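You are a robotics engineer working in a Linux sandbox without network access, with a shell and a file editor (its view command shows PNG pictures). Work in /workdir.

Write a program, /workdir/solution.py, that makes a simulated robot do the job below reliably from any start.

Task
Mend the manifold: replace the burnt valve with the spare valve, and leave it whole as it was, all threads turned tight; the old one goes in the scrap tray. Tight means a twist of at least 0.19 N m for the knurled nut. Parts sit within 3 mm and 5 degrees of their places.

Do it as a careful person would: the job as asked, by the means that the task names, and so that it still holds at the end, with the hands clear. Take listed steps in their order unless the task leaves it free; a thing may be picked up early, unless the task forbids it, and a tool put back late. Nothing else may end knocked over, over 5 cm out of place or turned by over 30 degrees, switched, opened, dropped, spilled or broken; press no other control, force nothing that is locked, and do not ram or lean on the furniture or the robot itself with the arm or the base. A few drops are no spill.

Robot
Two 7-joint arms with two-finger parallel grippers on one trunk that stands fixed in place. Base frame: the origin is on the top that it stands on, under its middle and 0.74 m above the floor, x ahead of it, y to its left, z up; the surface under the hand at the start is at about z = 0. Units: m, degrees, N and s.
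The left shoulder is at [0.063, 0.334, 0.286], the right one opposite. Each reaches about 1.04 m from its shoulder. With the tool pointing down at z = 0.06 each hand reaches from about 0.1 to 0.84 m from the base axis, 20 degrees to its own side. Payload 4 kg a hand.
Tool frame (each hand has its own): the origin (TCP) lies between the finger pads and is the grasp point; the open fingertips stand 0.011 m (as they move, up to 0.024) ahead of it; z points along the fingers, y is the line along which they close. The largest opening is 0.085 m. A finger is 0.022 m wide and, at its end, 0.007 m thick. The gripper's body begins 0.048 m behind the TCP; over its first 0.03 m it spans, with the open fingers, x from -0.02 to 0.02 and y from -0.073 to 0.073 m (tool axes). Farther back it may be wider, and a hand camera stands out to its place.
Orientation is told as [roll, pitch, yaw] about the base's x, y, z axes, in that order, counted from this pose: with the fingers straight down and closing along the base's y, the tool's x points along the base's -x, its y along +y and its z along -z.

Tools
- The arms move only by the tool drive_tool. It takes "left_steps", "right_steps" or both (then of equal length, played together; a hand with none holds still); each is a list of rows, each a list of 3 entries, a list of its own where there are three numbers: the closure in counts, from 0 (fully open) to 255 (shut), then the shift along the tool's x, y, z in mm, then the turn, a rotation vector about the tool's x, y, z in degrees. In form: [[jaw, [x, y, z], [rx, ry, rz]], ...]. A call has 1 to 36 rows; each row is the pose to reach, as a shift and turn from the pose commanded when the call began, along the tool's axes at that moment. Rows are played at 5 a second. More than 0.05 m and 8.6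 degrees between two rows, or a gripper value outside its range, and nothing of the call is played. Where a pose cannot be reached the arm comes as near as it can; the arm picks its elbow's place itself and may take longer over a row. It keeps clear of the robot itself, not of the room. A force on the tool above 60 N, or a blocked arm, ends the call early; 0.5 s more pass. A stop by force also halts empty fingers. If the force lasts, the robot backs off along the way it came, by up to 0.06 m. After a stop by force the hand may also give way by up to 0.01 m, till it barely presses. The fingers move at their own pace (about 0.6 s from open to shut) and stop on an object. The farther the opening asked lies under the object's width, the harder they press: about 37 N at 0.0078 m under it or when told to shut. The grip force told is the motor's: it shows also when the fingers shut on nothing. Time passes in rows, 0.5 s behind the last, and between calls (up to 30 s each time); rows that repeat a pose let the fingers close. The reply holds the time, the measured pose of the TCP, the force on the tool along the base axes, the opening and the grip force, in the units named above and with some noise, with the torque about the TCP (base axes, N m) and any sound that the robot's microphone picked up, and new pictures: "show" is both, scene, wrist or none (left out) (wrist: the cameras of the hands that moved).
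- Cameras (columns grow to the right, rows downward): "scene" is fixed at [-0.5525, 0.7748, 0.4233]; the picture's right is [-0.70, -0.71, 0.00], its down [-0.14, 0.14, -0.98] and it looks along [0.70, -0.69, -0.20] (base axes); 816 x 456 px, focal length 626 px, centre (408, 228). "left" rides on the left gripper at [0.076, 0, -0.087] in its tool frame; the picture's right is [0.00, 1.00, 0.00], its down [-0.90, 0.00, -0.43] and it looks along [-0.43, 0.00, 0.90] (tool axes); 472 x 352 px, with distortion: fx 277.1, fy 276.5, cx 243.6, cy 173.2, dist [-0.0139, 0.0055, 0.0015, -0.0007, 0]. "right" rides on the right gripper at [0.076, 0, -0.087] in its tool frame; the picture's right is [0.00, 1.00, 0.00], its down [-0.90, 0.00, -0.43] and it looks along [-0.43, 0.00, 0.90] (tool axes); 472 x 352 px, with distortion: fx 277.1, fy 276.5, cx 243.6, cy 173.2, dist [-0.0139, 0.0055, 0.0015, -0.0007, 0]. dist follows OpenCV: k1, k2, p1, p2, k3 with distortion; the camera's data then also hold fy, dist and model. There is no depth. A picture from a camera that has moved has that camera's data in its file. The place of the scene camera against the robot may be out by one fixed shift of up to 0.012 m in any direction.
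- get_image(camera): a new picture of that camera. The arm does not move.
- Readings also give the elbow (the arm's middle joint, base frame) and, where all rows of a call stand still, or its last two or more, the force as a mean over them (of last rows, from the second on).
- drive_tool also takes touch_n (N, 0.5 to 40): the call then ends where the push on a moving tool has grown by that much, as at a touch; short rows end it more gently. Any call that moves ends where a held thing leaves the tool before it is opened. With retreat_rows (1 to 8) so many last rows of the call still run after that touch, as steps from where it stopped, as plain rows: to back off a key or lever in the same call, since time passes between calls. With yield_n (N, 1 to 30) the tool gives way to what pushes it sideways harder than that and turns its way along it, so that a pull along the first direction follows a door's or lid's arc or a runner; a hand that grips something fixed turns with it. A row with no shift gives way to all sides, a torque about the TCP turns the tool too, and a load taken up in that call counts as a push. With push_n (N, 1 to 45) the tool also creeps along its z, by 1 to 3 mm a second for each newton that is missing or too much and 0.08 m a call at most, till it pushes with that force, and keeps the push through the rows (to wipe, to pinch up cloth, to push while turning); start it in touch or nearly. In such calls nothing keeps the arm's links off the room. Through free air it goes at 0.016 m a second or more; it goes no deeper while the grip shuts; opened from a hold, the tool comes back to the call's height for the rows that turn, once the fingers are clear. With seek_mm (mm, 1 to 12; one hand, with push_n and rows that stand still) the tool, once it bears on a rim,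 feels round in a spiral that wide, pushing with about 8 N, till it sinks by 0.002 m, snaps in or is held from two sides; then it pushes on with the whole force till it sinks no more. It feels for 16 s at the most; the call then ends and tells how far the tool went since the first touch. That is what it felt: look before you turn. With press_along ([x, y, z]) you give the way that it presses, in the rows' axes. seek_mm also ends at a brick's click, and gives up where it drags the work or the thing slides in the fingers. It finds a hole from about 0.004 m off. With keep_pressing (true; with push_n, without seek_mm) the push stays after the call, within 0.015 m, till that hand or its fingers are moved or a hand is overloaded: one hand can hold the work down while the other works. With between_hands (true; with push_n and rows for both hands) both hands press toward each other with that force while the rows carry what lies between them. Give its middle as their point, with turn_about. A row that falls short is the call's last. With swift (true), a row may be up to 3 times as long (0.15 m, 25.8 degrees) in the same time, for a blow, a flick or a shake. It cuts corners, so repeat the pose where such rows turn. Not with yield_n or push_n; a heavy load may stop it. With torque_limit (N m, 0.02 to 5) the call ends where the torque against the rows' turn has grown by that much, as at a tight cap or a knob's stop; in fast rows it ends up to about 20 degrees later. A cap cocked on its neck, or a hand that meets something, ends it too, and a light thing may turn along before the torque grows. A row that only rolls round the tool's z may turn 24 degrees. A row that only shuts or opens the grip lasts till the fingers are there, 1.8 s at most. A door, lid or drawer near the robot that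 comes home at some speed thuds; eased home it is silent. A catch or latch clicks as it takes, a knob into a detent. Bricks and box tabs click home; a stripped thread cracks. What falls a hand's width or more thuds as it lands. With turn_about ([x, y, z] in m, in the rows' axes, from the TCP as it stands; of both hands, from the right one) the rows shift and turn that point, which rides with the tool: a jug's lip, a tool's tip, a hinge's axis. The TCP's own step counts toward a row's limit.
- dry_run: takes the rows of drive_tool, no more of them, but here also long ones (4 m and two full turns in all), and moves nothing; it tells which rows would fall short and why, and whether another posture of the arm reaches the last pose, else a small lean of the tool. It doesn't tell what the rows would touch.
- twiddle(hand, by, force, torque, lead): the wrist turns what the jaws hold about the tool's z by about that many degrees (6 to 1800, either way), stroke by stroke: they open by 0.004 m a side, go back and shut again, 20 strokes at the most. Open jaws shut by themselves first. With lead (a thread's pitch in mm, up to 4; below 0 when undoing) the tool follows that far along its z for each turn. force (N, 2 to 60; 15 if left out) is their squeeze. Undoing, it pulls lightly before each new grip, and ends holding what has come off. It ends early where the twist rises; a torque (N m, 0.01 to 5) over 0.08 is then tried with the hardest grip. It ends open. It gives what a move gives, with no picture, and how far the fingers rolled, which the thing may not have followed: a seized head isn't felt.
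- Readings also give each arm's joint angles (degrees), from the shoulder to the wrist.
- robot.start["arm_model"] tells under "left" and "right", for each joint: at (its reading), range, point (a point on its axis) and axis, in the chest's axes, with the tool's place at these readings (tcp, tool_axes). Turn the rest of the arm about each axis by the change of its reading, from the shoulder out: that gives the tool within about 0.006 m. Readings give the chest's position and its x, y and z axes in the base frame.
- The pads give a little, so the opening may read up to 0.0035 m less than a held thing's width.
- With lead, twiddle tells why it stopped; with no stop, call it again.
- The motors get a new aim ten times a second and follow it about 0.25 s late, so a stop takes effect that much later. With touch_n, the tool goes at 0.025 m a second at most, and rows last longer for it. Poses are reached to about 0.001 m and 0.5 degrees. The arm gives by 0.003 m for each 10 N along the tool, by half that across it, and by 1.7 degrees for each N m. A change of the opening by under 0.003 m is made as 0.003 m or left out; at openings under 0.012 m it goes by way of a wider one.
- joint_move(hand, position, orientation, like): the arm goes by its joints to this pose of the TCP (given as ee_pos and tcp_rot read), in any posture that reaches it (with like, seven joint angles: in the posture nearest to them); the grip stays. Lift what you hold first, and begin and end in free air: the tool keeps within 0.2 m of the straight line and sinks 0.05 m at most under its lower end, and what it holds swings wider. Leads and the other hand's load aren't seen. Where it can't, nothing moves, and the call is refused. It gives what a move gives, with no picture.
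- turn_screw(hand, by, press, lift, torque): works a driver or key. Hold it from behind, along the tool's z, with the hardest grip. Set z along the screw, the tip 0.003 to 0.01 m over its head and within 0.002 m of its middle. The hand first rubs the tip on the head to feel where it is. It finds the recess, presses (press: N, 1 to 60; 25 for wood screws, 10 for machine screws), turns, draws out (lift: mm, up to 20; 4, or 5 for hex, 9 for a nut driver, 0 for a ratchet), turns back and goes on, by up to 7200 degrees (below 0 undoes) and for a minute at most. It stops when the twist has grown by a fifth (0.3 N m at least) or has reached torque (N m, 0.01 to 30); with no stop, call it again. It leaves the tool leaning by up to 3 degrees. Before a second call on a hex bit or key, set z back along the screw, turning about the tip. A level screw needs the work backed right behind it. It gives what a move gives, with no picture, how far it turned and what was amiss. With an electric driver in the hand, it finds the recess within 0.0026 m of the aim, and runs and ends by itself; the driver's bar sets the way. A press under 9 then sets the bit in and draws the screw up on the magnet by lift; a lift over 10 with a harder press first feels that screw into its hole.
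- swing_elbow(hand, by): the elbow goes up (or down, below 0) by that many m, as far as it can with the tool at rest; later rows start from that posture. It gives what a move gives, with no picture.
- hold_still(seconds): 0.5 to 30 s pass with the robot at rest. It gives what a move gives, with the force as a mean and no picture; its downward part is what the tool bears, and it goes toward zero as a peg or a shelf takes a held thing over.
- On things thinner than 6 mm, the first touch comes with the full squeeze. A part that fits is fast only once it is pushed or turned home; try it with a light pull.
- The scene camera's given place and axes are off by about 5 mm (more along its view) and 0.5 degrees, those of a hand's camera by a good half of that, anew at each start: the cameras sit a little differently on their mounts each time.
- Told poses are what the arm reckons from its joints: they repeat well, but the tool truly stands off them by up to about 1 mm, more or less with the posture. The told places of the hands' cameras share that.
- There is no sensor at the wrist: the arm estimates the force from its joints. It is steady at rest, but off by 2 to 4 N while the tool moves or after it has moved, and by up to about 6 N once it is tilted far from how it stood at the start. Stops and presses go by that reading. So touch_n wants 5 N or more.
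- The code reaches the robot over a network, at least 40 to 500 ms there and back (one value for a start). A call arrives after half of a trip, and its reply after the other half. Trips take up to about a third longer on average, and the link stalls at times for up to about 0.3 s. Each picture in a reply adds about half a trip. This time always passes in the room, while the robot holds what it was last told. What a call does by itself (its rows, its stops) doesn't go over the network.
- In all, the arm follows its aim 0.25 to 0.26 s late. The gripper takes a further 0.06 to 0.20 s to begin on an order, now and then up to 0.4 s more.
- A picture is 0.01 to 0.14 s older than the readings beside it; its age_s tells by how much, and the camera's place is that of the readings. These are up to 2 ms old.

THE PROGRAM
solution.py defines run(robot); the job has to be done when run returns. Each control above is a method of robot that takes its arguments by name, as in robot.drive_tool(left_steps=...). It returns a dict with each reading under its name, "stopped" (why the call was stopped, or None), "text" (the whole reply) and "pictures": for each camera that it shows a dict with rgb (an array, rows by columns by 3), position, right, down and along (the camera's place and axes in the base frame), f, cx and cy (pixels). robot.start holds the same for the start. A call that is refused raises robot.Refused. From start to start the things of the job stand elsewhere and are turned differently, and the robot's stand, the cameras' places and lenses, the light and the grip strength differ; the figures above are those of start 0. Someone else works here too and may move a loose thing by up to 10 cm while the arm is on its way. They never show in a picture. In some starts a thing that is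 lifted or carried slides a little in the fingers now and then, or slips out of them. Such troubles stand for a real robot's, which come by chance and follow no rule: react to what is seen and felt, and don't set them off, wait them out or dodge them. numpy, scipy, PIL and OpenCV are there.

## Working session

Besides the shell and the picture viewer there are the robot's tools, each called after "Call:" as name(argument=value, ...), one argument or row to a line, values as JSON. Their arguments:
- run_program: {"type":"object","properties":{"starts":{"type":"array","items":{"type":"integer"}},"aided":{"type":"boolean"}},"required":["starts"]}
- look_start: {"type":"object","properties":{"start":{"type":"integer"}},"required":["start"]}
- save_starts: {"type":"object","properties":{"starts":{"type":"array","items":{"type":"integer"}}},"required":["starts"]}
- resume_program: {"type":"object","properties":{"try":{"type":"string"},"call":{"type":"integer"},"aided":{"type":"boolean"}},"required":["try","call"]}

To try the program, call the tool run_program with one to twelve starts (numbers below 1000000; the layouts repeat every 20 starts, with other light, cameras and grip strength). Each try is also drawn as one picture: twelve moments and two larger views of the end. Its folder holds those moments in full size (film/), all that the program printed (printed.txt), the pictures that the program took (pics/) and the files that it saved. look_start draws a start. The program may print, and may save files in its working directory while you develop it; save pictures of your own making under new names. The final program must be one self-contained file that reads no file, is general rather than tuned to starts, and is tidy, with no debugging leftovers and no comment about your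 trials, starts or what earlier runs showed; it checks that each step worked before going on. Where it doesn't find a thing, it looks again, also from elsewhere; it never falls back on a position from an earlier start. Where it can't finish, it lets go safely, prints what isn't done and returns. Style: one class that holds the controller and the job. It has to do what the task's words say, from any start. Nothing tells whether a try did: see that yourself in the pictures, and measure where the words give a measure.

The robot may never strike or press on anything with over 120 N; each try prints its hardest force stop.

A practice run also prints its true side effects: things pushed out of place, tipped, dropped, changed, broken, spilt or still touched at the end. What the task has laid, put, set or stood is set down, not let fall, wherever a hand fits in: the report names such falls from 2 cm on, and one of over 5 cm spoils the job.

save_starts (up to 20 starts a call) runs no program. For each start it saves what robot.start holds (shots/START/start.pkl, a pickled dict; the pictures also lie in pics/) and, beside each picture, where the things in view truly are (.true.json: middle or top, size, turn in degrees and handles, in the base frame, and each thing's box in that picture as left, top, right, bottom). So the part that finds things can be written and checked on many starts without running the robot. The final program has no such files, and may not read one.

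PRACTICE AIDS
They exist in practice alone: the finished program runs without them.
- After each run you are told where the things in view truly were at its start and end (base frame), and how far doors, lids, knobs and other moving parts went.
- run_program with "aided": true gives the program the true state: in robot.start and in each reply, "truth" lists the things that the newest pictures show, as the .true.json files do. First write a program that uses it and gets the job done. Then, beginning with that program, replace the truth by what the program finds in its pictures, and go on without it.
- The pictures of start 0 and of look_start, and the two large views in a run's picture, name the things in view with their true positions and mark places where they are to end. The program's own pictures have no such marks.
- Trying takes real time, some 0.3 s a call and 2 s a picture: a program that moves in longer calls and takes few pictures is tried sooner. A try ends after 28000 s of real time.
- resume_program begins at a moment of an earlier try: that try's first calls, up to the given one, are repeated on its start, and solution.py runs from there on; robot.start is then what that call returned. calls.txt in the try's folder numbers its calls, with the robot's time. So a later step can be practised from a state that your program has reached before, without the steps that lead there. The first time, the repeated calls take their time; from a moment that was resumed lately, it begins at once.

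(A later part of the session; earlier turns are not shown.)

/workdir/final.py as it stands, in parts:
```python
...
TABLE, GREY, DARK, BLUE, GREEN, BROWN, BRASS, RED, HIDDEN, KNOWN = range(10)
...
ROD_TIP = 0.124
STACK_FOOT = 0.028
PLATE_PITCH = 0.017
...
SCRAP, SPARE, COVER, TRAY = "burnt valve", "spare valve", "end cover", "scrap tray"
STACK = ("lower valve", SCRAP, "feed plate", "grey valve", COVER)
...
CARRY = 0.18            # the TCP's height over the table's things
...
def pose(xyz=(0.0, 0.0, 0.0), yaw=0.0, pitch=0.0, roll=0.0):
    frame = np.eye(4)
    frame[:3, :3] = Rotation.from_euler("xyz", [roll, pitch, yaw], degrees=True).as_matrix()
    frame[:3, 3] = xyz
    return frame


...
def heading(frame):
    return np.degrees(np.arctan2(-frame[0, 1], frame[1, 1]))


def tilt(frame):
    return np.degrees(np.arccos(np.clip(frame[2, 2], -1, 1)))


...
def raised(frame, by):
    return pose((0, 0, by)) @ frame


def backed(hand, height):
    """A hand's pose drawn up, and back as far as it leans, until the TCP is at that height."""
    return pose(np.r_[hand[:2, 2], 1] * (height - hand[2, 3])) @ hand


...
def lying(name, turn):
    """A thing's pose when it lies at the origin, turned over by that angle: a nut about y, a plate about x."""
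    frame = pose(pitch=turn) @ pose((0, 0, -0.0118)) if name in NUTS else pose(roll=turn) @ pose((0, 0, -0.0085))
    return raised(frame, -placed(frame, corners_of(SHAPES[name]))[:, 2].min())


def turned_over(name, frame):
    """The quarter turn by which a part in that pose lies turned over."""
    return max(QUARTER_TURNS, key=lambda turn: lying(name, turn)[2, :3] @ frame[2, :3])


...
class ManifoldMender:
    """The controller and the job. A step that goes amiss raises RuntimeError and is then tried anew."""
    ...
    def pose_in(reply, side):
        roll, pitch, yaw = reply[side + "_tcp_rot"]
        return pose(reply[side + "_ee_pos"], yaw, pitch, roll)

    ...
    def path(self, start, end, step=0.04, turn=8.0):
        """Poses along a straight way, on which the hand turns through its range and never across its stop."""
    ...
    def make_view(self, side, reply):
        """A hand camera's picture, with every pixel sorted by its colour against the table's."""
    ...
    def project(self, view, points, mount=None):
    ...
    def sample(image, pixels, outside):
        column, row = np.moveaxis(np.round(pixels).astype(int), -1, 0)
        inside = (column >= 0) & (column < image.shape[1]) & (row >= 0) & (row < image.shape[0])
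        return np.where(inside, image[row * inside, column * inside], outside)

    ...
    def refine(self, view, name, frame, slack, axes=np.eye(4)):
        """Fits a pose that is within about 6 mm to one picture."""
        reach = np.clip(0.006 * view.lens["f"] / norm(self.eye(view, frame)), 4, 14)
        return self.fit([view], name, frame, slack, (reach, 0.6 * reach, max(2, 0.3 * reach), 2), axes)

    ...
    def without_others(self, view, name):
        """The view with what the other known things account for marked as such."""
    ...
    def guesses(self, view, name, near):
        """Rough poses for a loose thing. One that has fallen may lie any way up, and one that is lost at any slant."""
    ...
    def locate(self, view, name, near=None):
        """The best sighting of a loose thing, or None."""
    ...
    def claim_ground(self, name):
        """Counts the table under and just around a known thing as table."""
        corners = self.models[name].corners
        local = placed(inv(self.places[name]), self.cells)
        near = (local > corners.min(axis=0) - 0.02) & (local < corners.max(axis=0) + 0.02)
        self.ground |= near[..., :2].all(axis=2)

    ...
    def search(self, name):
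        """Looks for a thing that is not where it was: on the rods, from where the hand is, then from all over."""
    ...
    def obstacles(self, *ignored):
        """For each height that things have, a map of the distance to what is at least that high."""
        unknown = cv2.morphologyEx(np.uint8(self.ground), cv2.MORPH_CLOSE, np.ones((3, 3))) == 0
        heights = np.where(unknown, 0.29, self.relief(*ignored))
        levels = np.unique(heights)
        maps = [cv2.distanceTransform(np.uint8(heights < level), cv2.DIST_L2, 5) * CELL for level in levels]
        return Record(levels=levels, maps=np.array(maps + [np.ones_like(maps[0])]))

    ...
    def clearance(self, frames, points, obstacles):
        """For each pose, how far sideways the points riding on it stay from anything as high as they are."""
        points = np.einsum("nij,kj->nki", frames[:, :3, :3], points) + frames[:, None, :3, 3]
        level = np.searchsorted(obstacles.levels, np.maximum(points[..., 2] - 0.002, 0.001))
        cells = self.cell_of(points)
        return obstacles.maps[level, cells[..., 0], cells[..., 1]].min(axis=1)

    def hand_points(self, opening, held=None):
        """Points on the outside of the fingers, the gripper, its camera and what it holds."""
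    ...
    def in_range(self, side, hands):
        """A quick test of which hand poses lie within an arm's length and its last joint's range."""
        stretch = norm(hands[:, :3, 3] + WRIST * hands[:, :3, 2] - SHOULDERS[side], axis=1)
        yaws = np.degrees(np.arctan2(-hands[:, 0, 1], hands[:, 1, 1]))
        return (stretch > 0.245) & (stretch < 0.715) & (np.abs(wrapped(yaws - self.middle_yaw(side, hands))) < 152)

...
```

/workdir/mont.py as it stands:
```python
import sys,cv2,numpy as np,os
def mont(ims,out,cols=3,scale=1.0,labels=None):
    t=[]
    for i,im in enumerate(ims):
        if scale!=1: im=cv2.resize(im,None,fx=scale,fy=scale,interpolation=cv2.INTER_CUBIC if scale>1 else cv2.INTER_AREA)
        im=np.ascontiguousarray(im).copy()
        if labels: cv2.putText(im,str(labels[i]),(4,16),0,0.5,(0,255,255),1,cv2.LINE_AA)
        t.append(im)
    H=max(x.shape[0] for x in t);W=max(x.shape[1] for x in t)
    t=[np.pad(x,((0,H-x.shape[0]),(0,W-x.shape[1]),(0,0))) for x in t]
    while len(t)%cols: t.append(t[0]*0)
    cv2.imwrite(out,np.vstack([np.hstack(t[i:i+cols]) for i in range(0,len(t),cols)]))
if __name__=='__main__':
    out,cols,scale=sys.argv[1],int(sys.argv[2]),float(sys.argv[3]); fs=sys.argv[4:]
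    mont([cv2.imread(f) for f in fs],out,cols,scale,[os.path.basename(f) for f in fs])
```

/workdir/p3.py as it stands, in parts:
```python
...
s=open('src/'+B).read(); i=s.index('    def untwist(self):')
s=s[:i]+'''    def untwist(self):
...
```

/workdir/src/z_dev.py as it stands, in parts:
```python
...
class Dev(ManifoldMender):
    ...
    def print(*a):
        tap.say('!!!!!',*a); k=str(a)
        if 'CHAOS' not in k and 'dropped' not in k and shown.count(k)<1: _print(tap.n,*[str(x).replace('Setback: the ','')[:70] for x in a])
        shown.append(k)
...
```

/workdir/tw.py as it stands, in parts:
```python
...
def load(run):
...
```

View /workdir/runs/028_start126/film.png

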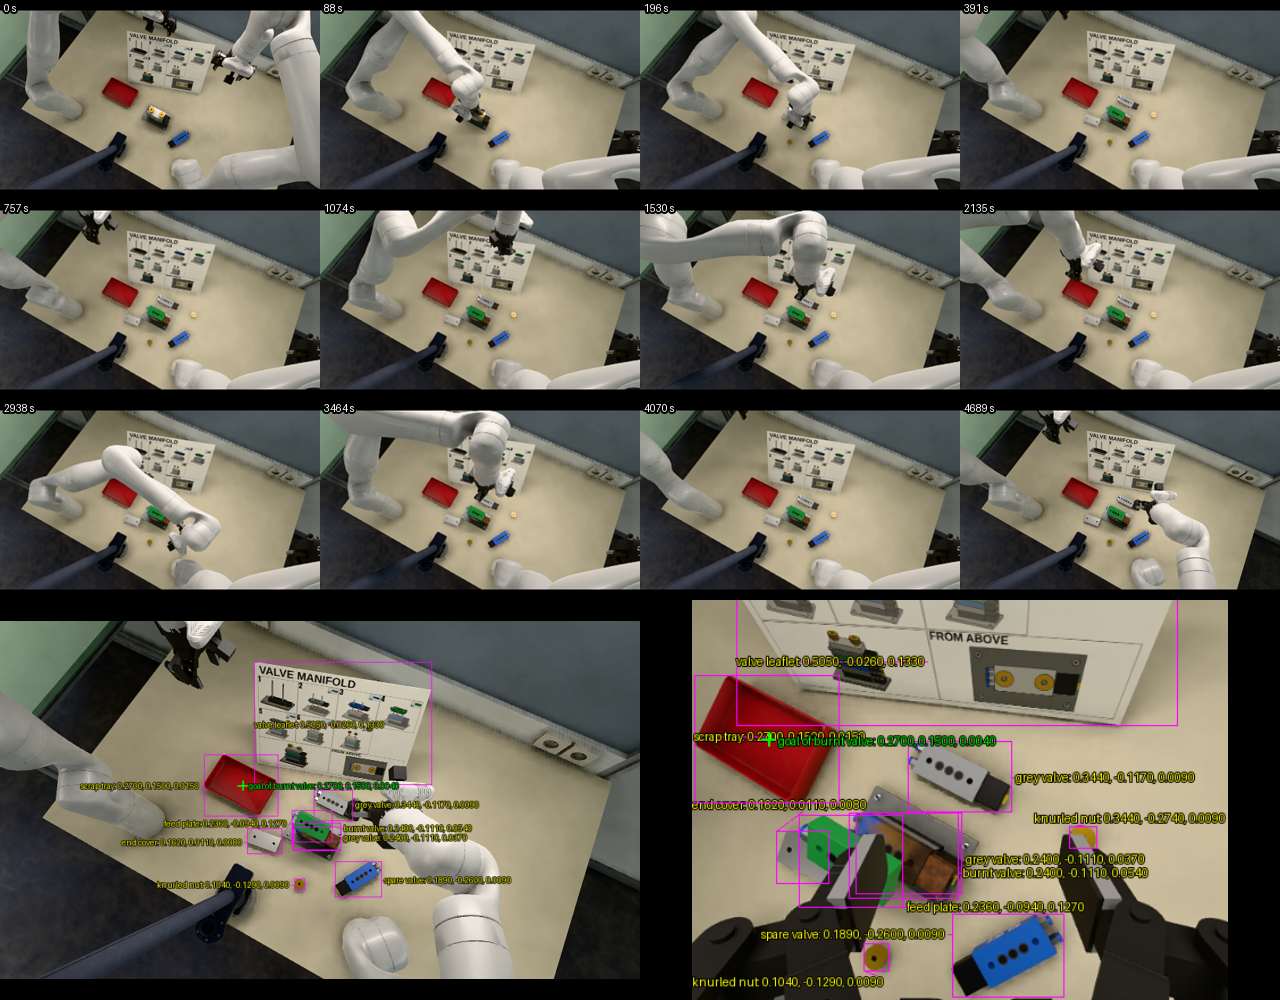

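```bash
cd /workdir; ls runs/028_start126/pics/*.png | sed 's/.*\///' | sed -n 30,62p | tr '\n' ' '; cat runs/028_start126/pics/006_right.json | head -c 700; echo; sed -n 150,200p runs/028_start126/calls.txt | awk '{printf "%s:%s:%s ",$1,$2,substr($4,1,3)}'
```

```text
151_left.png 152_left.png 153_right.png 158_left.png 161_left.png 165_left.png 169_left.png 173_left.png 177_left.png 178_left.png 179_right.png 184_left.png 187_left.png 191_left.png 195_left.png 199_left.png 202_left.png 208_right.png 212_right.png 217_left.png 221_left.png 222_left.png 223_right.png 228_left.png 232_left.png 235_left.png 240_left.png 245_left.png 246_left.png 247_right.png 251_left.png 254_left.png 258_left.png {"position": [0.2792, -0.6754, 0.4471], "right": [-1.0, -0.0007, -0.0051], "down": [-0.0029, 0.9024, 0.4307], "along": [0.0043, 0.4307, -0.9024], "f": 277.1, "cx": 243.6, "cy": 173.2, "fy": 276.5, "dist": [-0.0139, 0.0055, 0.0015, -0.0007, 0], "model": "radial", "age_s": 0.09}
150:363.7:dri 151:366.8:dry 152:369.2:dri 153:370.7:dri 154:375.3:dry 155:376.9:dri 156:377.6:dri 157:381.0:dry 158:381.1:dry 159:383.3:dri 160:384.0:dri 161:387.9:dry 162:391.3:dri 163:392.8:dri 164:395.8:dry 165:398.1:dri 166:398.8:dri 167:402.5:dry 168:406.7:dri 169:407.5:swi 170:407.6:dry 171:409.8:dri 172:410.5:dri 173:412.0:dry 174:415.5:dri 175:416.3:dri 176:418.1:dry 177:423.3:dri 178:423.3:dry 179:426.5:dri 180:428.0:dri 181:430.5:dri 182:434.6:dri 183:435.4:dri 184:437.9:dri 185:441.1:dri 186:444.2:dry 187:445.8:dri 188:448.2:dri 189:448.9:dri 190:449.7:dri 191:458.6:dry 192:460.3:dri 193:461.1:dri 194:473.5:dry 195:475.1:dri 196:475.8:dri 197:485.2:dry 198:485.3:dry 199:487.5:dri 200:488.2:dri 
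```

```bash
cd /workdir/runs/028_start126/pics; python3 ../../../mont.py /workdir/v/m.png 3 0.9 140_left.png 143_left.png 147_left.png 151_left.png 152_left.png 158_left.png 161_left.png 165_left.png 173_left.png
```

```text
(no output)
```

View /workdir/v/m.png

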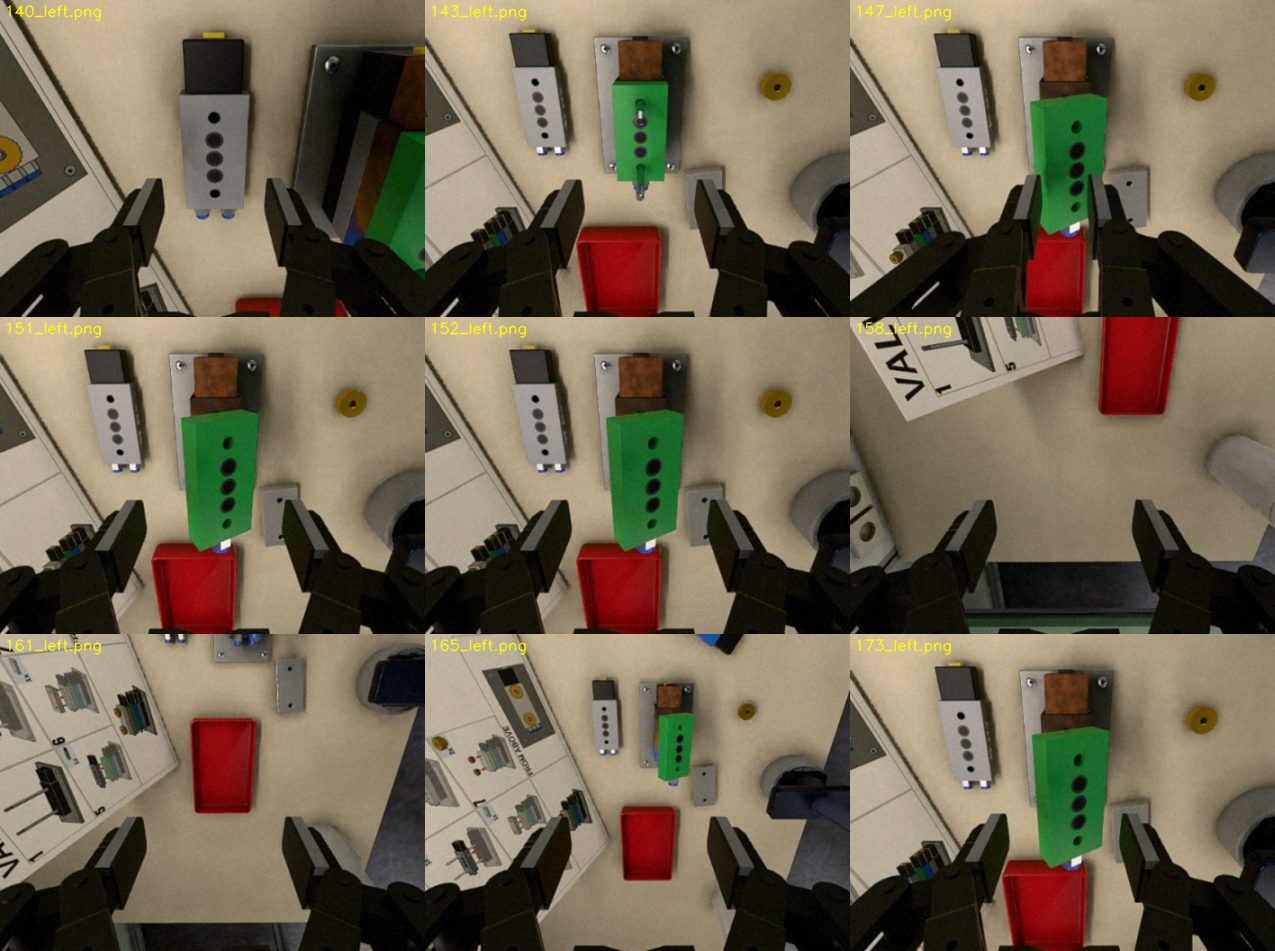

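```bash
cd /workdir; cat x2.py; cat > tj.py <<'E'
import json,glob,os,pickle
from mont import mont
exec(open('final.py').read())
from PIL import Image
class Fake:
    Refused=Exception
    def __init__(s,start): s.start=start
S0=pickle.load(open('shots/0/start.pkl','rb'))
def cam(p):
    c=pose(p['position']); c[:3,:3]=Rotation.from_matrix(np.transpose([p['right'],p['down'],p['along']])).as_matrix(); return c
REL=inv(ManifoldMender.pose_in(S0,'left'))@cam(S0['pictures']['left'])
def new(): return ManifoldMender(Fake(S0))
def view(v,run,f,opening=0.07):
    side=f.split('_')[1]
    p=json.load(open(f'runs/{run}/pics/{f}.json')); p['rgb']=np.array(Image.open(f'runs/{run}/pics/{f}.png').convert('RGB'))
    h=cam(p)@inv(REL)
    r={'pictures':{side:p},side+'_opening':opening,side+'_ee_pos':h[:3,3],side+'_tcp_rot':Rotation.from_matrix(h[:3,:3]).as_euler('xyz',degrees=True)}
    w=v.make_view(side,r)
    bare=cv2.erode(np.uint8(w.labels==TABLE),np.ones((3,3),np.uint8))
    _,patches,sizes,_=cv2.connectedComponentsWithStats(bare)
    bare=(bare>0)&(sizes[patches,cv2.CC_STAT_AREA]>3000)
    v.ground|=v.sample(bare,v.project(w,v.cells),False)
    return w
def names(run): return sorted((os.path.basename(f)[:-4] for f in glob.glob(f'runs/{run}/pics/*.png') if '000_' not in f),key=lambda f:int(f.split('_')[0]))
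def fmt(T): return '%s y%.1f t%.1f'%(np.round(T[:3,3]*1000,1).tolist(),heading(T),tilt(T))
def sh(o): return 'none' if o is None else fmt(o.frame)+' e%.2f c%.2f s%.2f'%(o.edges,o.colours,o.score)
PAL=np.uint8([[150,190,210],[160,160,160],[20,20,20],[255,80,0],[0,200,0],[20,70,120],[0,220,255],[0,0,255],[255,0,255],[255,255,255]])
E
cat > a4.py <<'E'
exec(open('tj.py').read())
run='028_start126'; v=new(); N=names(run)
W=[view(v,run,f,0.085) for f in N[:11]]
foot=pose((0.24,-0.1,0),90)
fit=v.fit(W[5:11],'manifold',foot,(0.005,0.005,0,0,0,4),(14,10,6,4,3,2,2),calibrate=True); print(sh(fit))
v.places['foot']=fit.frame; v.claim_ground('foot')
v.seats={n:raised(fit.frame,STACK_FOOT+l*PLATE_PITCH) for l,n in enumerate(STACK)}
for n in STACK[:2]: v.places[n]=v.seats[n]
name='feed plate'; v.fallen.add(name); v.places[name]=raised(v.seats[name],0.1)
for f in ['151_left','152_left','165_left','169_left']:
    w=view(v,run,f); print(f,sh(v.locate(w,name)))
w=view(v,run,'151_left'); seat=v.seats[name]
for roll in (-40,-30,-20,-10,0,10,20,30,40):
    g=raised(seat,ROD_TIP-0.003-seat[2,3])@pose(roll=roll)
    print(roll,sh(v.refine(w,name,g,(0.002,0.002,0.004,8,3,2),seat)))
E
python3 a4.py
```

```text
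# chaos: let parts go near the manifold
import zlib
_drive=ManifoldMender.drive
def chaos_drive(s,frames,jaws=None,**o):
    if not hasattr(s,'rng'):
        s.rng=np.random.default_rng(zlib.crc32(np.asarray(s.robot.start['pictures']['left']['rgb']).tobytes())+SEED); s.drops={}
    n=s.held
    if n and not jaws and not o and len(frames)>1 and s.drops.get(n,0)<(2 if n in NUTS else 1) and 'foot' in s.places and s.rng.random()<(PN if n in NUTS else PP):
        fine=[s.aim]+list(frames); fine=[f for a,b in zip(fine,fine[1:]) for f in s.path(a,b,0.006)]
        ok=[k for k,f in enumerate(fine) if (f@s.grip)[2,3]>ROD_TIP+0.004 and (f@s.grip)[2,3]<0.2 and 0.002<norm((f@s.grip-s.seats[n])[:2,3])<RADIUS]
        if ok:
            s.drops[n]=s.drops.get(n,0)+1
            f=fine[s.rng.choice(ok)]; _drive(s,s.path(s.aim,f))
            s.held=None; _drive(s,[f,f,f],[s.jaw_for(s.opening+0.02)]*3); s.places[n]=s.hand@s.grip; s.fallen.add(n)
            r=s.robot.drive_tool(**{s.side+'_steps':[[s.jaws[s.side],[0,0,0],[0,0,0]]]*5},show='both')
            M=s.places['foot']; nm='knurled nut' if n in NUTS else n
            tr=[(np.round(placed(inv(M),np.array(t['centre']))*1000).tolist(),round(wrapped(t['yaw']-180-heading(M))),t['tilt']) for t in r['truth'] if t['name']==nm and 'centre' in t]
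            print('CHAOS',n,np.round((inv(M)@s.places[n])[:3,3]*1000).tolist(),'->',tr)
            raise RuntimeError('dropped')
    return _drive(s,frames,jaws,**o)
Dev.drive=chaos_drive
SEED=2; PN=0.5; PP=0.12; RADIUS=0.25
[240.1, -101.5, 0.0] y90.2 t0.0 e0.82 c0.85 s1.02
151_left none
152_left none
165_left none
169_left none
-40 [241.3, -101.3, 119.7] y90.4 t31.8 e0.99 c0.99 s1.73
-30 [241.3, -101.3, 119.6] y90.4 t31.8 e0.99 c0.99 s1.73
-20 [241.3, -101.3, 119.6] y90.4 t31.7 e0.99 c0.99 s1.73
-10 [241.3, -101.3, 119.6] y90.4 t31.7 e0.99 c0.99 s1.73
0 [241.3, -101.3, 119.6] y90.4 t31.7 e0.99 c0.99 s1.73
10 [238.2, -102.3, 125.8] y93.2 t3.7 e0.26 c0.71 s0.35
20 [238.9, -101.7, 127.7] y90.0 t0.8 e0.31 c0.55 s0.26
30 [237.1, -100.3, 122.3] y97.4 t41.9 e0.23 c0.64 s0.23
40 [239.9, -103.2, 127.2] y89.9 t56.9 e0.27 c0.77 s0.43
```

```bash
cd /workdir; cat >> a4.py <<'E'
print('---')
for f in ['152_left','153_right','158_left','161_left','165_left','169_left']:
    w=view(v,run,f,0.07 if 'left' in f else 0.085)
    ww=v.without_others(w,name)
    S=[v.refine(ww,name,g,(0.006,0.006,0,0,0,8)) for g in v.guesses(ww,name,None)]
    print(f,sh(v.locate(w,name)),'|',[sh(s) for s in sorted(S,key=lambda s:-s.score)[:2]])
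E
python3 a4.py | sed -n '/---/,$p'
cat > a5.py <<'E'
exec(open('tj.py').read())
run='028_start129'; v=new(); N=names(run); ims=[]
for f in N[:26]:
    w=view(v,run,f,0.085)
    S=[v.refine(w,'manifold',g,(0.006,0.006,0,0,0,8)) for g in v.guesses(w,'manifold',None)]
    print(f,sh(v.locate(w,'manifold')),'|',[sh(s) for s in sorted(S,key=lambda s:-s.score)[:1]])
    if f in N[2:5]: ims+=[w.lens['rgb'][...,::-1],PAL[w.labels]]
mont(ims,'v/m.png',2,1.0)
E
python3 a5.py
```

```text
---
152_left none | ['[219.9, -95.1, 30.0] y-90.0 t90.0 e0.36 c1.00 s0.83', '[219.8, -72.6, 30.0] y-90.5 t90.0 e0.45 c0.81 s0.74']
153_right none | ['[215.8, -28.2, 21.0] y-160.8 t90.0 e0.51 c0.24 s0.25', '[210.2, -9.9, 21.0] y173.8 t90.0 e0.40 c0.29 s0.17']
158_left none | []
161_left none | []
165_left none | ['[216.2, -50.8, 26.7] y-90.0 t180.0 e0.61 c0.93 s1.07', '[250.3, -78.4, 83.0] y102.6 t90.0 e0.56 c0.93 s1.00']
169_left none | ['[153.3, -65.6, 21.0] y38.3 t90.0 e0.44 c0.75 s0.71', '[131.7, -59.7, 17.7] y-112.0 t180.0 e0.40 c0.75 s0.69']
005_right none | ['[216.7, -300.0, 0.0] y-78.1 t0.0 e0.20 c0.37 s0.24']
006_left none | ['[520.9, 555.3, 0.0] y41.1 t0.0 e0.09 c0.36 s0.14']
011_left none | ['[144.2, 508.7, 0.0] y-157.0 t0.0 e0.08 c0.35 s0.15']
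016_left none | ['[189.3, -150.9, 0.0] y90.4 t0.0 e0.60 c0.89 s0.94']
021_left none | ['[16.6, 9.0, 0.0] y-58.9 t0.0 e0.14 c0.44 s0.26']
025_left none | ['[21.4, 306.7, 0.0] y39.2 t0.0 e0.13 c0.57 s0.37']
029_left none | ['[-48.5, -165.7, 0.0] y90.0 t0.0 e0.07 c0.14 s-0.09']
036_right none | ['[3.6, -332.9, 0.0] y60.3 t0.0 e0.08 c0.51 s0.32']
040_right none | ['[415.9, -767.4, 0.0] y-176.7 t0.0 e0.12 c0.24 s0.06']
047_left none | ['[489.5, 566.1, 0.0] y4.8 t0.0 e0.13 c0.51 s0.28']
050_right none | ['[217.4, -299.7, 0.0] y-77.4 t0.0 e0.25 c0.37 s0.22']
054_left none | ['[517.5, 575.7, 0.0] y66.4 t0.0 e0.22 c0.39 s0.21']
058_left none | ['[161.1, 508.9, 0.0] y-159.0 t0.0 e0.09 c0.35 s0.14']
063_left none | ['[189.1, -150.8, 0.0] y90.6 t0.0 e0.60 c0.89 s0.95']
068_left none | ['[23.1, 24.5, 0.0] y-20.4 t0.0 e0.31 c0.36 s0.26']
073_left none | ['[19.5, 302.9, 0.0] y40.9 t0.0 e0.10 c0.53 s0.32']
077_left none | ['[-65.6, -184.7, 0.0] y92.8 t0.0 e0.10 c0.21 s0.01']
083_right none | ['[26.7, -332.6, 0.0] y35.1 t0.0 e0.10 c0.49 s0.28']
087_right none | ['[416.3, -768.1, 0.0] y-176.7 t0.0 e0.13 c0.24 s0.08']
093_left none | ['[488.3, 566.0, 0.0] y4.9 t0.0 e0.14 c0.51 s0.29']
096_right none | ['[189.0, -200.0, 0.0] y97.4 t0.0 e0.37 c0.42 s0.34']
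099_left none | ['[512.0, 584.9, 0.0] y48.9 t0.0 e0.15 c0.47 s0.26']
103_left none | ['[160.8, 509.4, 0.0] y-158.6 t0.0 e0.09 c0.34 s0.13']
106_left [189.9, -150.8, 0.0] y92.1 t0.0 e0.65 c0.92 s1.00 | ['[189.9, -150.8, 0.0] y92.1 t0.0 e0.65 c0.92 s1.00']
111_left none | ['[9.2, 6.4, 0.0] y170.6 t0.0 e0.24 c0.38 s0.22']
115_left none | ['[186.1, -151.8, 0.0] y90.2 t0.0 e0.46 c0.78 s0.76']
```

View /workdir/v/m.png

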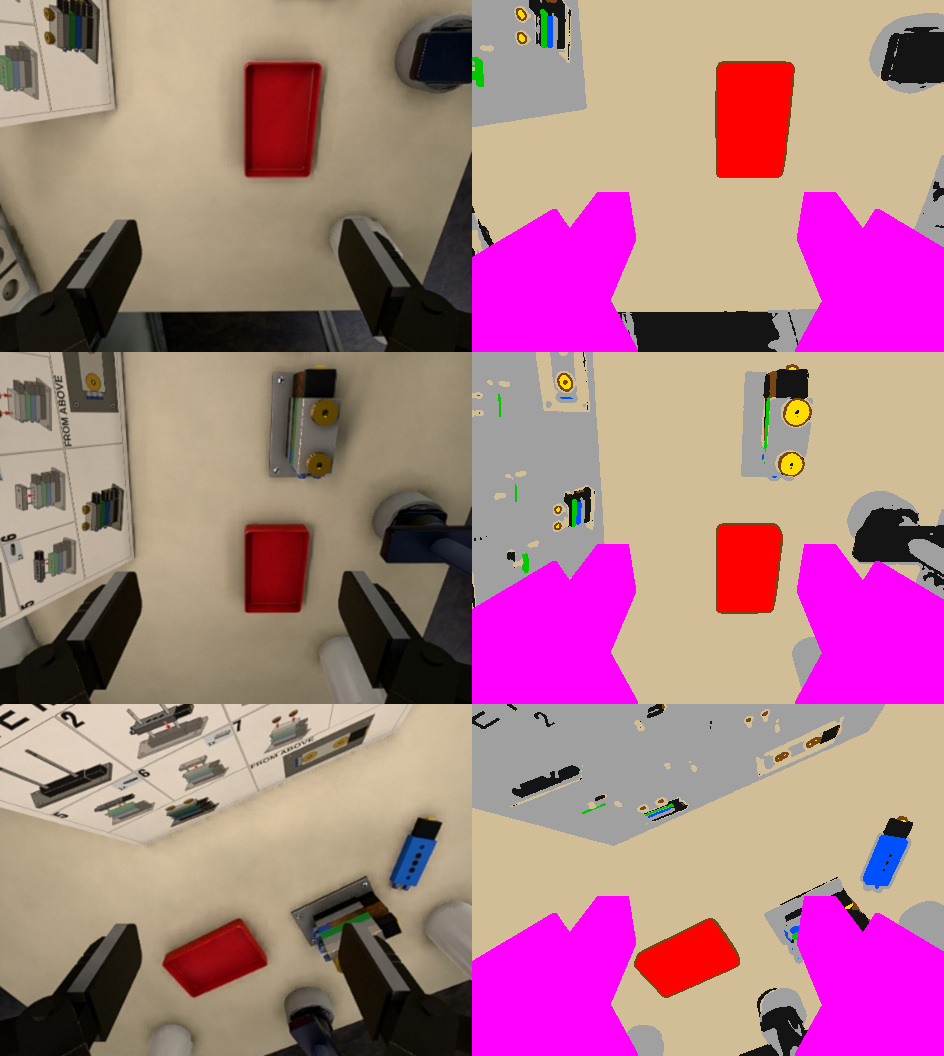

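```bash
cd /workdir; python3 - <<'E'
import glob,re
import numpy as np
best=[];bad=[]
for d in sorted(glob.glob('runs/01[5-9]_*')+glob.glob('runs/02[01]_*')):
    try: T=open(d+'/log.txt').read().split('\n')
    except: continue
    m=[re.search(r'e(\d\.\d+) c(\d\.\d+)',l) for l in T if l.startswith('   LOC manifold') and 'none' not in l]
    if m: best.append((max(float(x.group(1)) for x in m),len(m)))
print(sorted(best)[:25],len(best))
for nm in ('scrap tray','spare valve'):
    b=[]
    for d in sorted(glob.glob('runs/019_*')+glob.glob('runs/02[01]_*')):
        T=open(d+'/log.txt').read().split('===== measure')[0].split('\n')
        m=[re.search(r'e(\d\.\d+) c(\d\.\d+)',l) for l in T if l.startswith('   LOC '+nm) and 'none' not in l]
        b.append((max(float(x.group(1)) for x in m),len(m)))
    print(nm,sorted(b)[:8])
for d in sorted(glob.glob('runs/019_*')+glob.glob('runs/020_*')):
    T=open(d+'/log.txt').read().split('\n')
    step=''
    for i,l in enumerate(T):
        if l.startswith('====='): step=l[6:]
        if 'slipped out' in l:
            p=[x for x in T[:i] if x[:1].isdigit() and ' dry ' not in x][-2:]
            print(d[9:],step,'|',' <- '.join(' '.join(x.split()[3:8]) for x in p[::-1]))
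E
```

```text
[(0.64, 1), (0.65, 1), (0.65, 1), (0.67, 1), (0.68, 1), (0.69, 1), (0.7, 1), (0.71, 1), (0.72, 1), (0.72, 1), (0.73, 1), (0.73, 1), (0.73, 1), (0.73, 1), (0.74, 1), (0.74, 1), (0.74, 1), (0.74, 1), (0.74, 1), (0.75, 1), (0.75, 1), (0.76, 1), (0.76, 1), (0.76, 1), (0.76, 1)] 56
scrap tray [(0.94, 4), (0.95, 3), (0.95, 3), (0.95, 4), (0.95, 4), (0.95, 4), (0.95, 4), (0.96, 4)]
spare valve [(0.82, 1), (0.9, 1), (0.95, 2), (0.97, 1), (0.98, 2), (0.98, 2), (0.98, 2), (0.98, 2)]
start41 take_off grey valve | 1 318.9 [0.1281, 0.0478, 0.0511] <- 1 317.4 [0.1282, 0.0466, 0.0664]
start48 take_off end cover | 8 326.9 [0.3923, 0.0875, 0.1788] <- 1 321.7 [0.2406, -0.1498, 0.1799]
start48 put_on grey valve | 11 489.3 [0.2356, -0.3106, 0.1248] <- 1 487.4 [0.2354, -0.3099, 0.0277]
start48 screw_on second nut | 11 718.5 [0.1047, -0.1426, 0.1003] <- 1 716.9 [0.1049, -0.1425, 0.0263]
start54 unscrew second nut | 3 326.2 [0.3682, -0.2629, 0.0664] <- 18 324.8 [0.3681, -0.2613, 0.1796]
start54 screw_on second nut | 1 887.0 [0.3678, -0.1043, 0.1809] <- 11 886.3 [0.368, -0.1041, 0.1804]
start56 unscrew second nut | 19 303.9 [0.2539, -0.2057, 0.1811] <- 1 293.2 [0.2401, -0.0773, 0.1803]
start56 screw_on first nut | 11 592.3 [0.3796, -0.2026, 0.1114] <- 1 590.4 [0.3802, -0.2023, 0.0268]
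start58 unscrew second nut | 18 301.0 [0.1858, -0.047, 0.1799] <- 1 294.1 [0.241, -0.1782, 0.1804]
start58 take_off end cover | 4 315.2 [0.2406, -0.1504, 0.1797] <- 1 313.8 [0.2407, -0.1505, 0.1224]
start58 put_on feed plate | 11 486.4 [0.3199, -0.2864, 0.1796] <- 1 483.6 [0.3205, -0.2864, 0.0269]
start58 put_on feed plate | 11 532.4 [0.3212, -0.2877, 0.1813] <- 1 529.5 [0.3209, -0.2876, 0.0266]
start59 screw_on second nut | 11 698.6 [0.1056, -0.1323, 0.083] <- 1 697.3 [0.105, -0.1316, 0.026]
start75 unscrew second nut | 17 283.0 [0.314, -0.0821, 0.1803] <- 1 275.1 [0.1899, -0.1772, 0.1801]
start75 screw_on second nut | 11 724.5 [0.3016, -0.0881, 0.1037] <- 1 722.7 [0.3014, -0.0882, 0.0262]
```

```bash
cd /workdir; python3 - <<'E'
exec(open('tj.py').read())
run='028_start124'; N=names(run); print(len(N))
out=[]
for f in N:
    p=json.load(open(f'runs/{run}/pics/{f}.json')); h=cam(p)@inv(REL)
    out.append('%s:%d,%d,%d t%d'%(f.replace('_left','').replace('_right','R'),*(h[:3,3]*1000),tilt(h)))
print(' | '.join(out[62:135]))
E
```

```text
188
297:103,-141,72 t0 | 303:103,-140,180 t0 | 306:239,-24,162 t2 | 331:240,-21,179 t0 | 334:362,-35,180 t21 | 336:327,-54,70 t21 | 341:361,-34,179 t21 | 346:253,-276,67 t23 | 351:263,-257,73 t25 | 355:247,-284,180 t0 | 357:247,-284,71 t0 | 359:247,-284,180 t0 | 362:247,-284,180 t0 | 364:247,-284,71 t0 | 370:246,-283,179 t0 | 374:248,-282,65 t5 | 379:250,-279,75 t5 | 383:247,-287,179 t0 | 387:297,-215,180 t30 | 391:247,-284,180 t0 | 393:247,-284,71 t0 | 398:247,-283,179 t0 | 402:246,-283,65 t4 | 407:244,-279,76 t4 | 411:248,-284,180 t0 | 413:247,-284,72 t0 | 419:248,-284,180 t0 | 423:249,-282,66 t5 | 428:251,-278,77 t4 | 434:186,-226,180 t29 | 439:248,-284,179 t0 | 441:248,-283,71 t0 | 447:248,-283,180 t0 | 451:247,-282,64 t4 | 456:244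,-278,76 t4 | 460:247,-282,180 t0 | 462:248,-283,72 t0 | 470:247,-282,179 t0 | 474:241,-280,180 t0 | 476:242,-280,71 t0 | 481:241,-280,179 t0 | 485:249,-282,65 t5 | 490:250,-279,76 t4 | 496:183,-229,180 t29 | 501:247,-285,180 t0 | 504:247,-284,71 t0 | 509:247,-284,180 t0 | 513:246,-283,65 t5 | 518:243,-279,75 t4 | 522:248,-284,180 t0 | 524:248,-284,72 t0 | 529:248,-284,179 t0 | 533:246,-282,65 t5 | 539:244,-279,77 t4 | 543:249,-284,180 t0 | 545:248,-285,72 t0 | 550:248,-284,180 t0 | 554:246,-283,65 t5 | 559:244,-279,76 t5 | 563:248,-283,180 t0 | 565:248,-284,71 t0 | 571:249,-284,179 t0 | 575:249,-282,65 t5 | 580:250,-278,80 t4 | 586:187,-226,181 t29 | 591:248,-284,180 t0 | 593:248,-283,72 t0 | 598:247,-283,180 t0 | 602:247,-282,67 t5 | 608:244,-278,78 t4 | 612:249,-283,181 t0 | 614:248,-283,72 t0 | 619:249,-283,180 t0
```

```bash
cd /workdir; python3 - <<'E'
exec(open('tj.py').read())
run='028_start124'; fs=[336,341,346,351,357,364,370,374,379,393,398,402]
ims=[cv2.imread(f'runs/{run}/pics/{n}_left.png')[110:300,150:340] for n in fs]
ims=[(255*(i/255.)**0.7).astype(np.uint8) for i in ims]
mont(ims,'v/m.png',4,1.6,fs)
E
```

```text
(no output)
```

View /workdir/v/m.png

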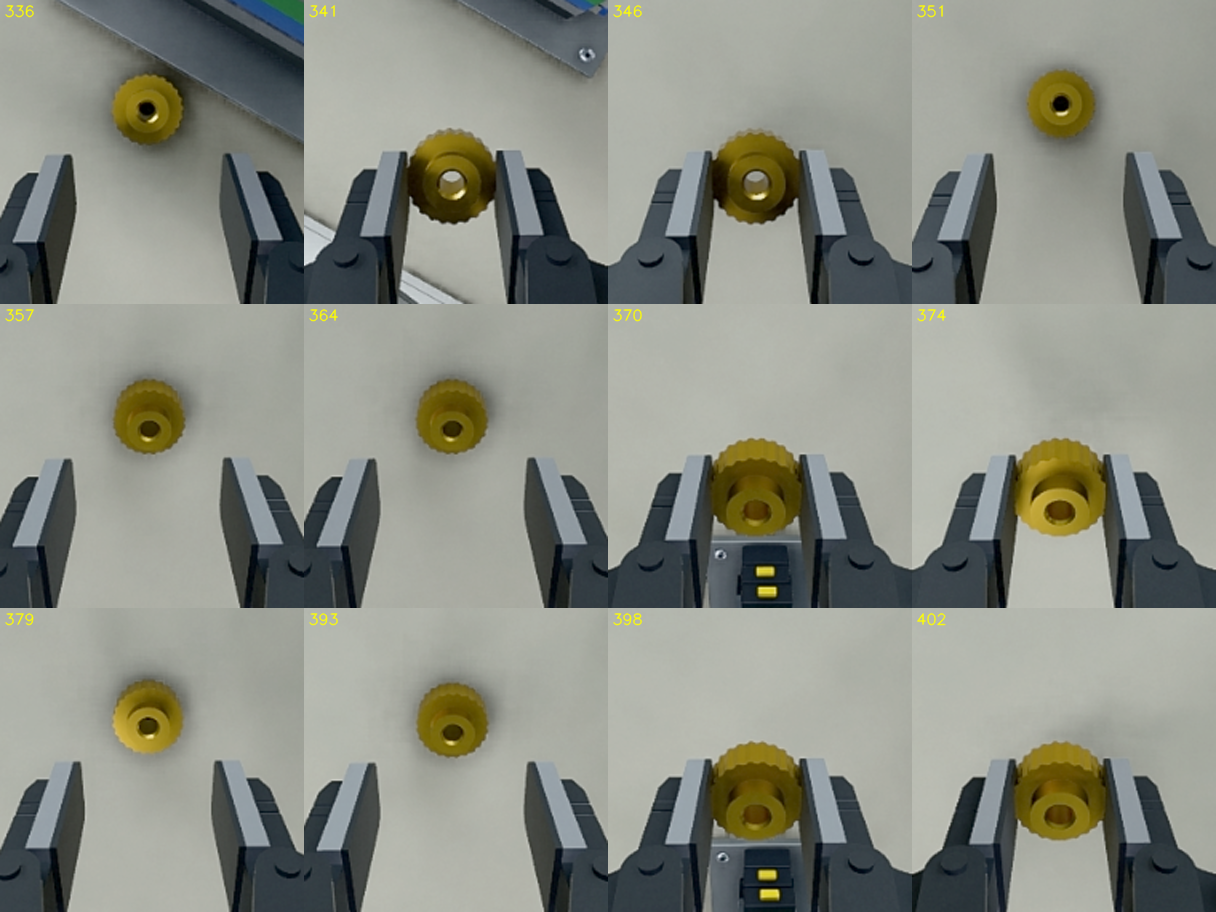

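```bash
cd /workdir; sed -n 340,400p runs/028_start124/calls.txt | awk '{printf "%s:%s ",$1,substr($4,1,3)}'; echo; cat > a6.py <<'E'
exec(open('tj.py').read())
run='028_start124'; v=new(); N=names(run)
for f in N[:80]: w=view(v,run,f,0.085)
foot=pose((0.24,-0.05,0),90)
v.places['foot']=foot; v.claim_ground('foot')
v.seats={n:raised(foot,STACK_FOOT+l*PLATE_PITCH) for l,n in enumerate(STACK)}
v.places.update(v.seats); v.places[TRAY]=pose((0.27,0.2,0),90); v.claim_ground(TRAY)
name='second nut'; v.fallen.add(name); v.places[name]=pose((0.247,-0.284,0))@lying(name,180)
for f in ['351_left','355_left','357_left','364_left','379_left','383_left','387_left','391_left','393_left','407_left','428_left']:
    w=view(v,run,f,0.043); ww=v.without_others(w,name)
    S=[v.refine(ww,name,g,(0.006,0.006,0,0,0,0 if abs(g[2,2])>0.9 else 8)) for g in v.guesses(ww,name,v.places[name])]
    B={}
    for s in sorted(S,key=lambda s:-s.score): B.setdefault(turned_over(name,s.frame),s)
    print(f,{k:'e%.2f c%.2f s%.2f'%(s.edges,s.colours,s.score) for k,s in B.items()})
frame=v.places[name]; ob=v.obstacles(name); pts=v.hand_points(0.043)
side,holds=v.holds(name)[0]; hands=frame@holds
ways=[hands,hands@pose((0,0,0.045))]+[[backed(h,z) for h in hands] for z in (0.12,CARRY)]
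room=np.array([v.clearance(np.array(w),pts,ob) for w in ways])
for h,r,k in zip(hands,room.T,v.in_range(side,hands)): print(fmt(h),r.round(3),k)
E
python3 a6.py
```

```text
340:dri 341:dri 342:dry 343:dri 344:dri 345:dri 346:dri 347:dri 348:dri 349:dri 350:dri 351:dri 352:dry 353:dri 354:dri 355:dri 356:dri 357:dri 358:dri 359:dri 360:dri 361:dri 362:dry 363:dri 364:dri 365:dri 366:dri 367:dri 368:dri 369:dri 370:dri 371:dri 372:dry 373:dri 374:dri 375:dri 376:dri 377:dri 378:dri 379:dri 380:dri 381:dri 382:dry 383:dri 384:dri 385:dri 386:dri 387:dry 388:dri 389:dri 390:dri 391:dri 392:dri 393:dri 394:dri 395:dri 396:dri 397:dri 398:dri 399:dry 400:dri 
351_left {0: 'e1.00 c1.00 s1.50', 180: 'e0.87 c1.00 s1.43', 90: 'e0.51 c0.92 s0.93'}
355_left {180: 'e0.92 c1.00 s1.52', 0: 'e0.85 c1.00 s1.35', 90: 'e0.74 c0.94 s1.22'}
357_left {180: 'e0.72 c1.00 s1.26', 90: 'e0.67 c0.94 s1.14', 0: 'e0.53 c0.88 s0.90'}
364_left {180: 'e0.75 c1.00 s1.29', 90: 'e0.69 c0.94 s1.16', 0: 'e0.57 c0.88 s0.95'}
379_left {180: 'e0.68 c1.00 s1.21', 90: 'e0.70 c0.90 s1.14', 0: 'e0.53 c1.00 s1.02'}
383_left {90: 'e0.75 c0.84 s1.16', 180: 'e0.83 c0.69 s1.12', 0: 'e0.75 c0.69 s0.94'}
387_left {180: 'e0.92 c1.00 s1.51', 0: 'e0.85 c1.00 s1.35', 90: 'e0.77 c0.95 s1.25'}
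391_left {180: 'e0.89 c1.00 s1.50', 90: 'e0.78 c0.90 s1.23', 0: 'e0.78 c0.94 s1.21'}
393_left {180: 'e0.71 c1.00 s1.24', 90: 'e0.64 c0.93 s1.11', 0: 'e0.50 c0.88 s0.88'}
407_left {180: 'e0.78 c1.00 s1.34', 90: 'e0.70 c0.90 s1.14', 0: 'e0.60 c1.00 s1.10'}
428_left {180: 'e0.72 c1.00 s1.26', 90: 'e0.71 c0.90 s1.16', 0: 'e0.53 c1.00 s1.02'}
[247.0, -270.0, 22.8] y90.0 t60.0 [0.    0.    0.014 0.14 ] True
[254.0, -271.9, 22.8] y60.0 t60.0 [0.042 0.013 0.016 0.   ] True
[240.0, -271.9, 22.8] y120.0 t60.0 [0.028 0.012 0.    0.   ] True
[259.1, -277.0, 22.8] y30.0 t60.0 [0. 0. 0. 0.] True
[234.9, -277.0, 22.8] y150.0 t60.0 [0.041 0.022 0.004 0.   ] True
[261.0, -284.0, 22.8] y-0.0 t60.0 [0. 0. 0. 0.] False
[233.0, -284.0, 22.8] y180.0 t60.0 [0. 0. 0. 0.] True
[259.1, -291.0, 22.8] y-30.0 t60.0 [0.048 0.035 0.028 0.008] False
[234.9, -291.0, 22.8] y-150.0 t60.0 [0. 0. 0. 0.] False
[254.0, -296.1, 22.8] y-60.0 t60.0 [0.11  0.097 0.096 0.093] False
[240.0, -296.1, 22.8] y-120.0 t60.0 [0.04  0.022 0.02  0.017] False
[247.0, -298.0, 22.8] y-90.0 t60.0 [0.076 0.081 0.099 0.048] False
```

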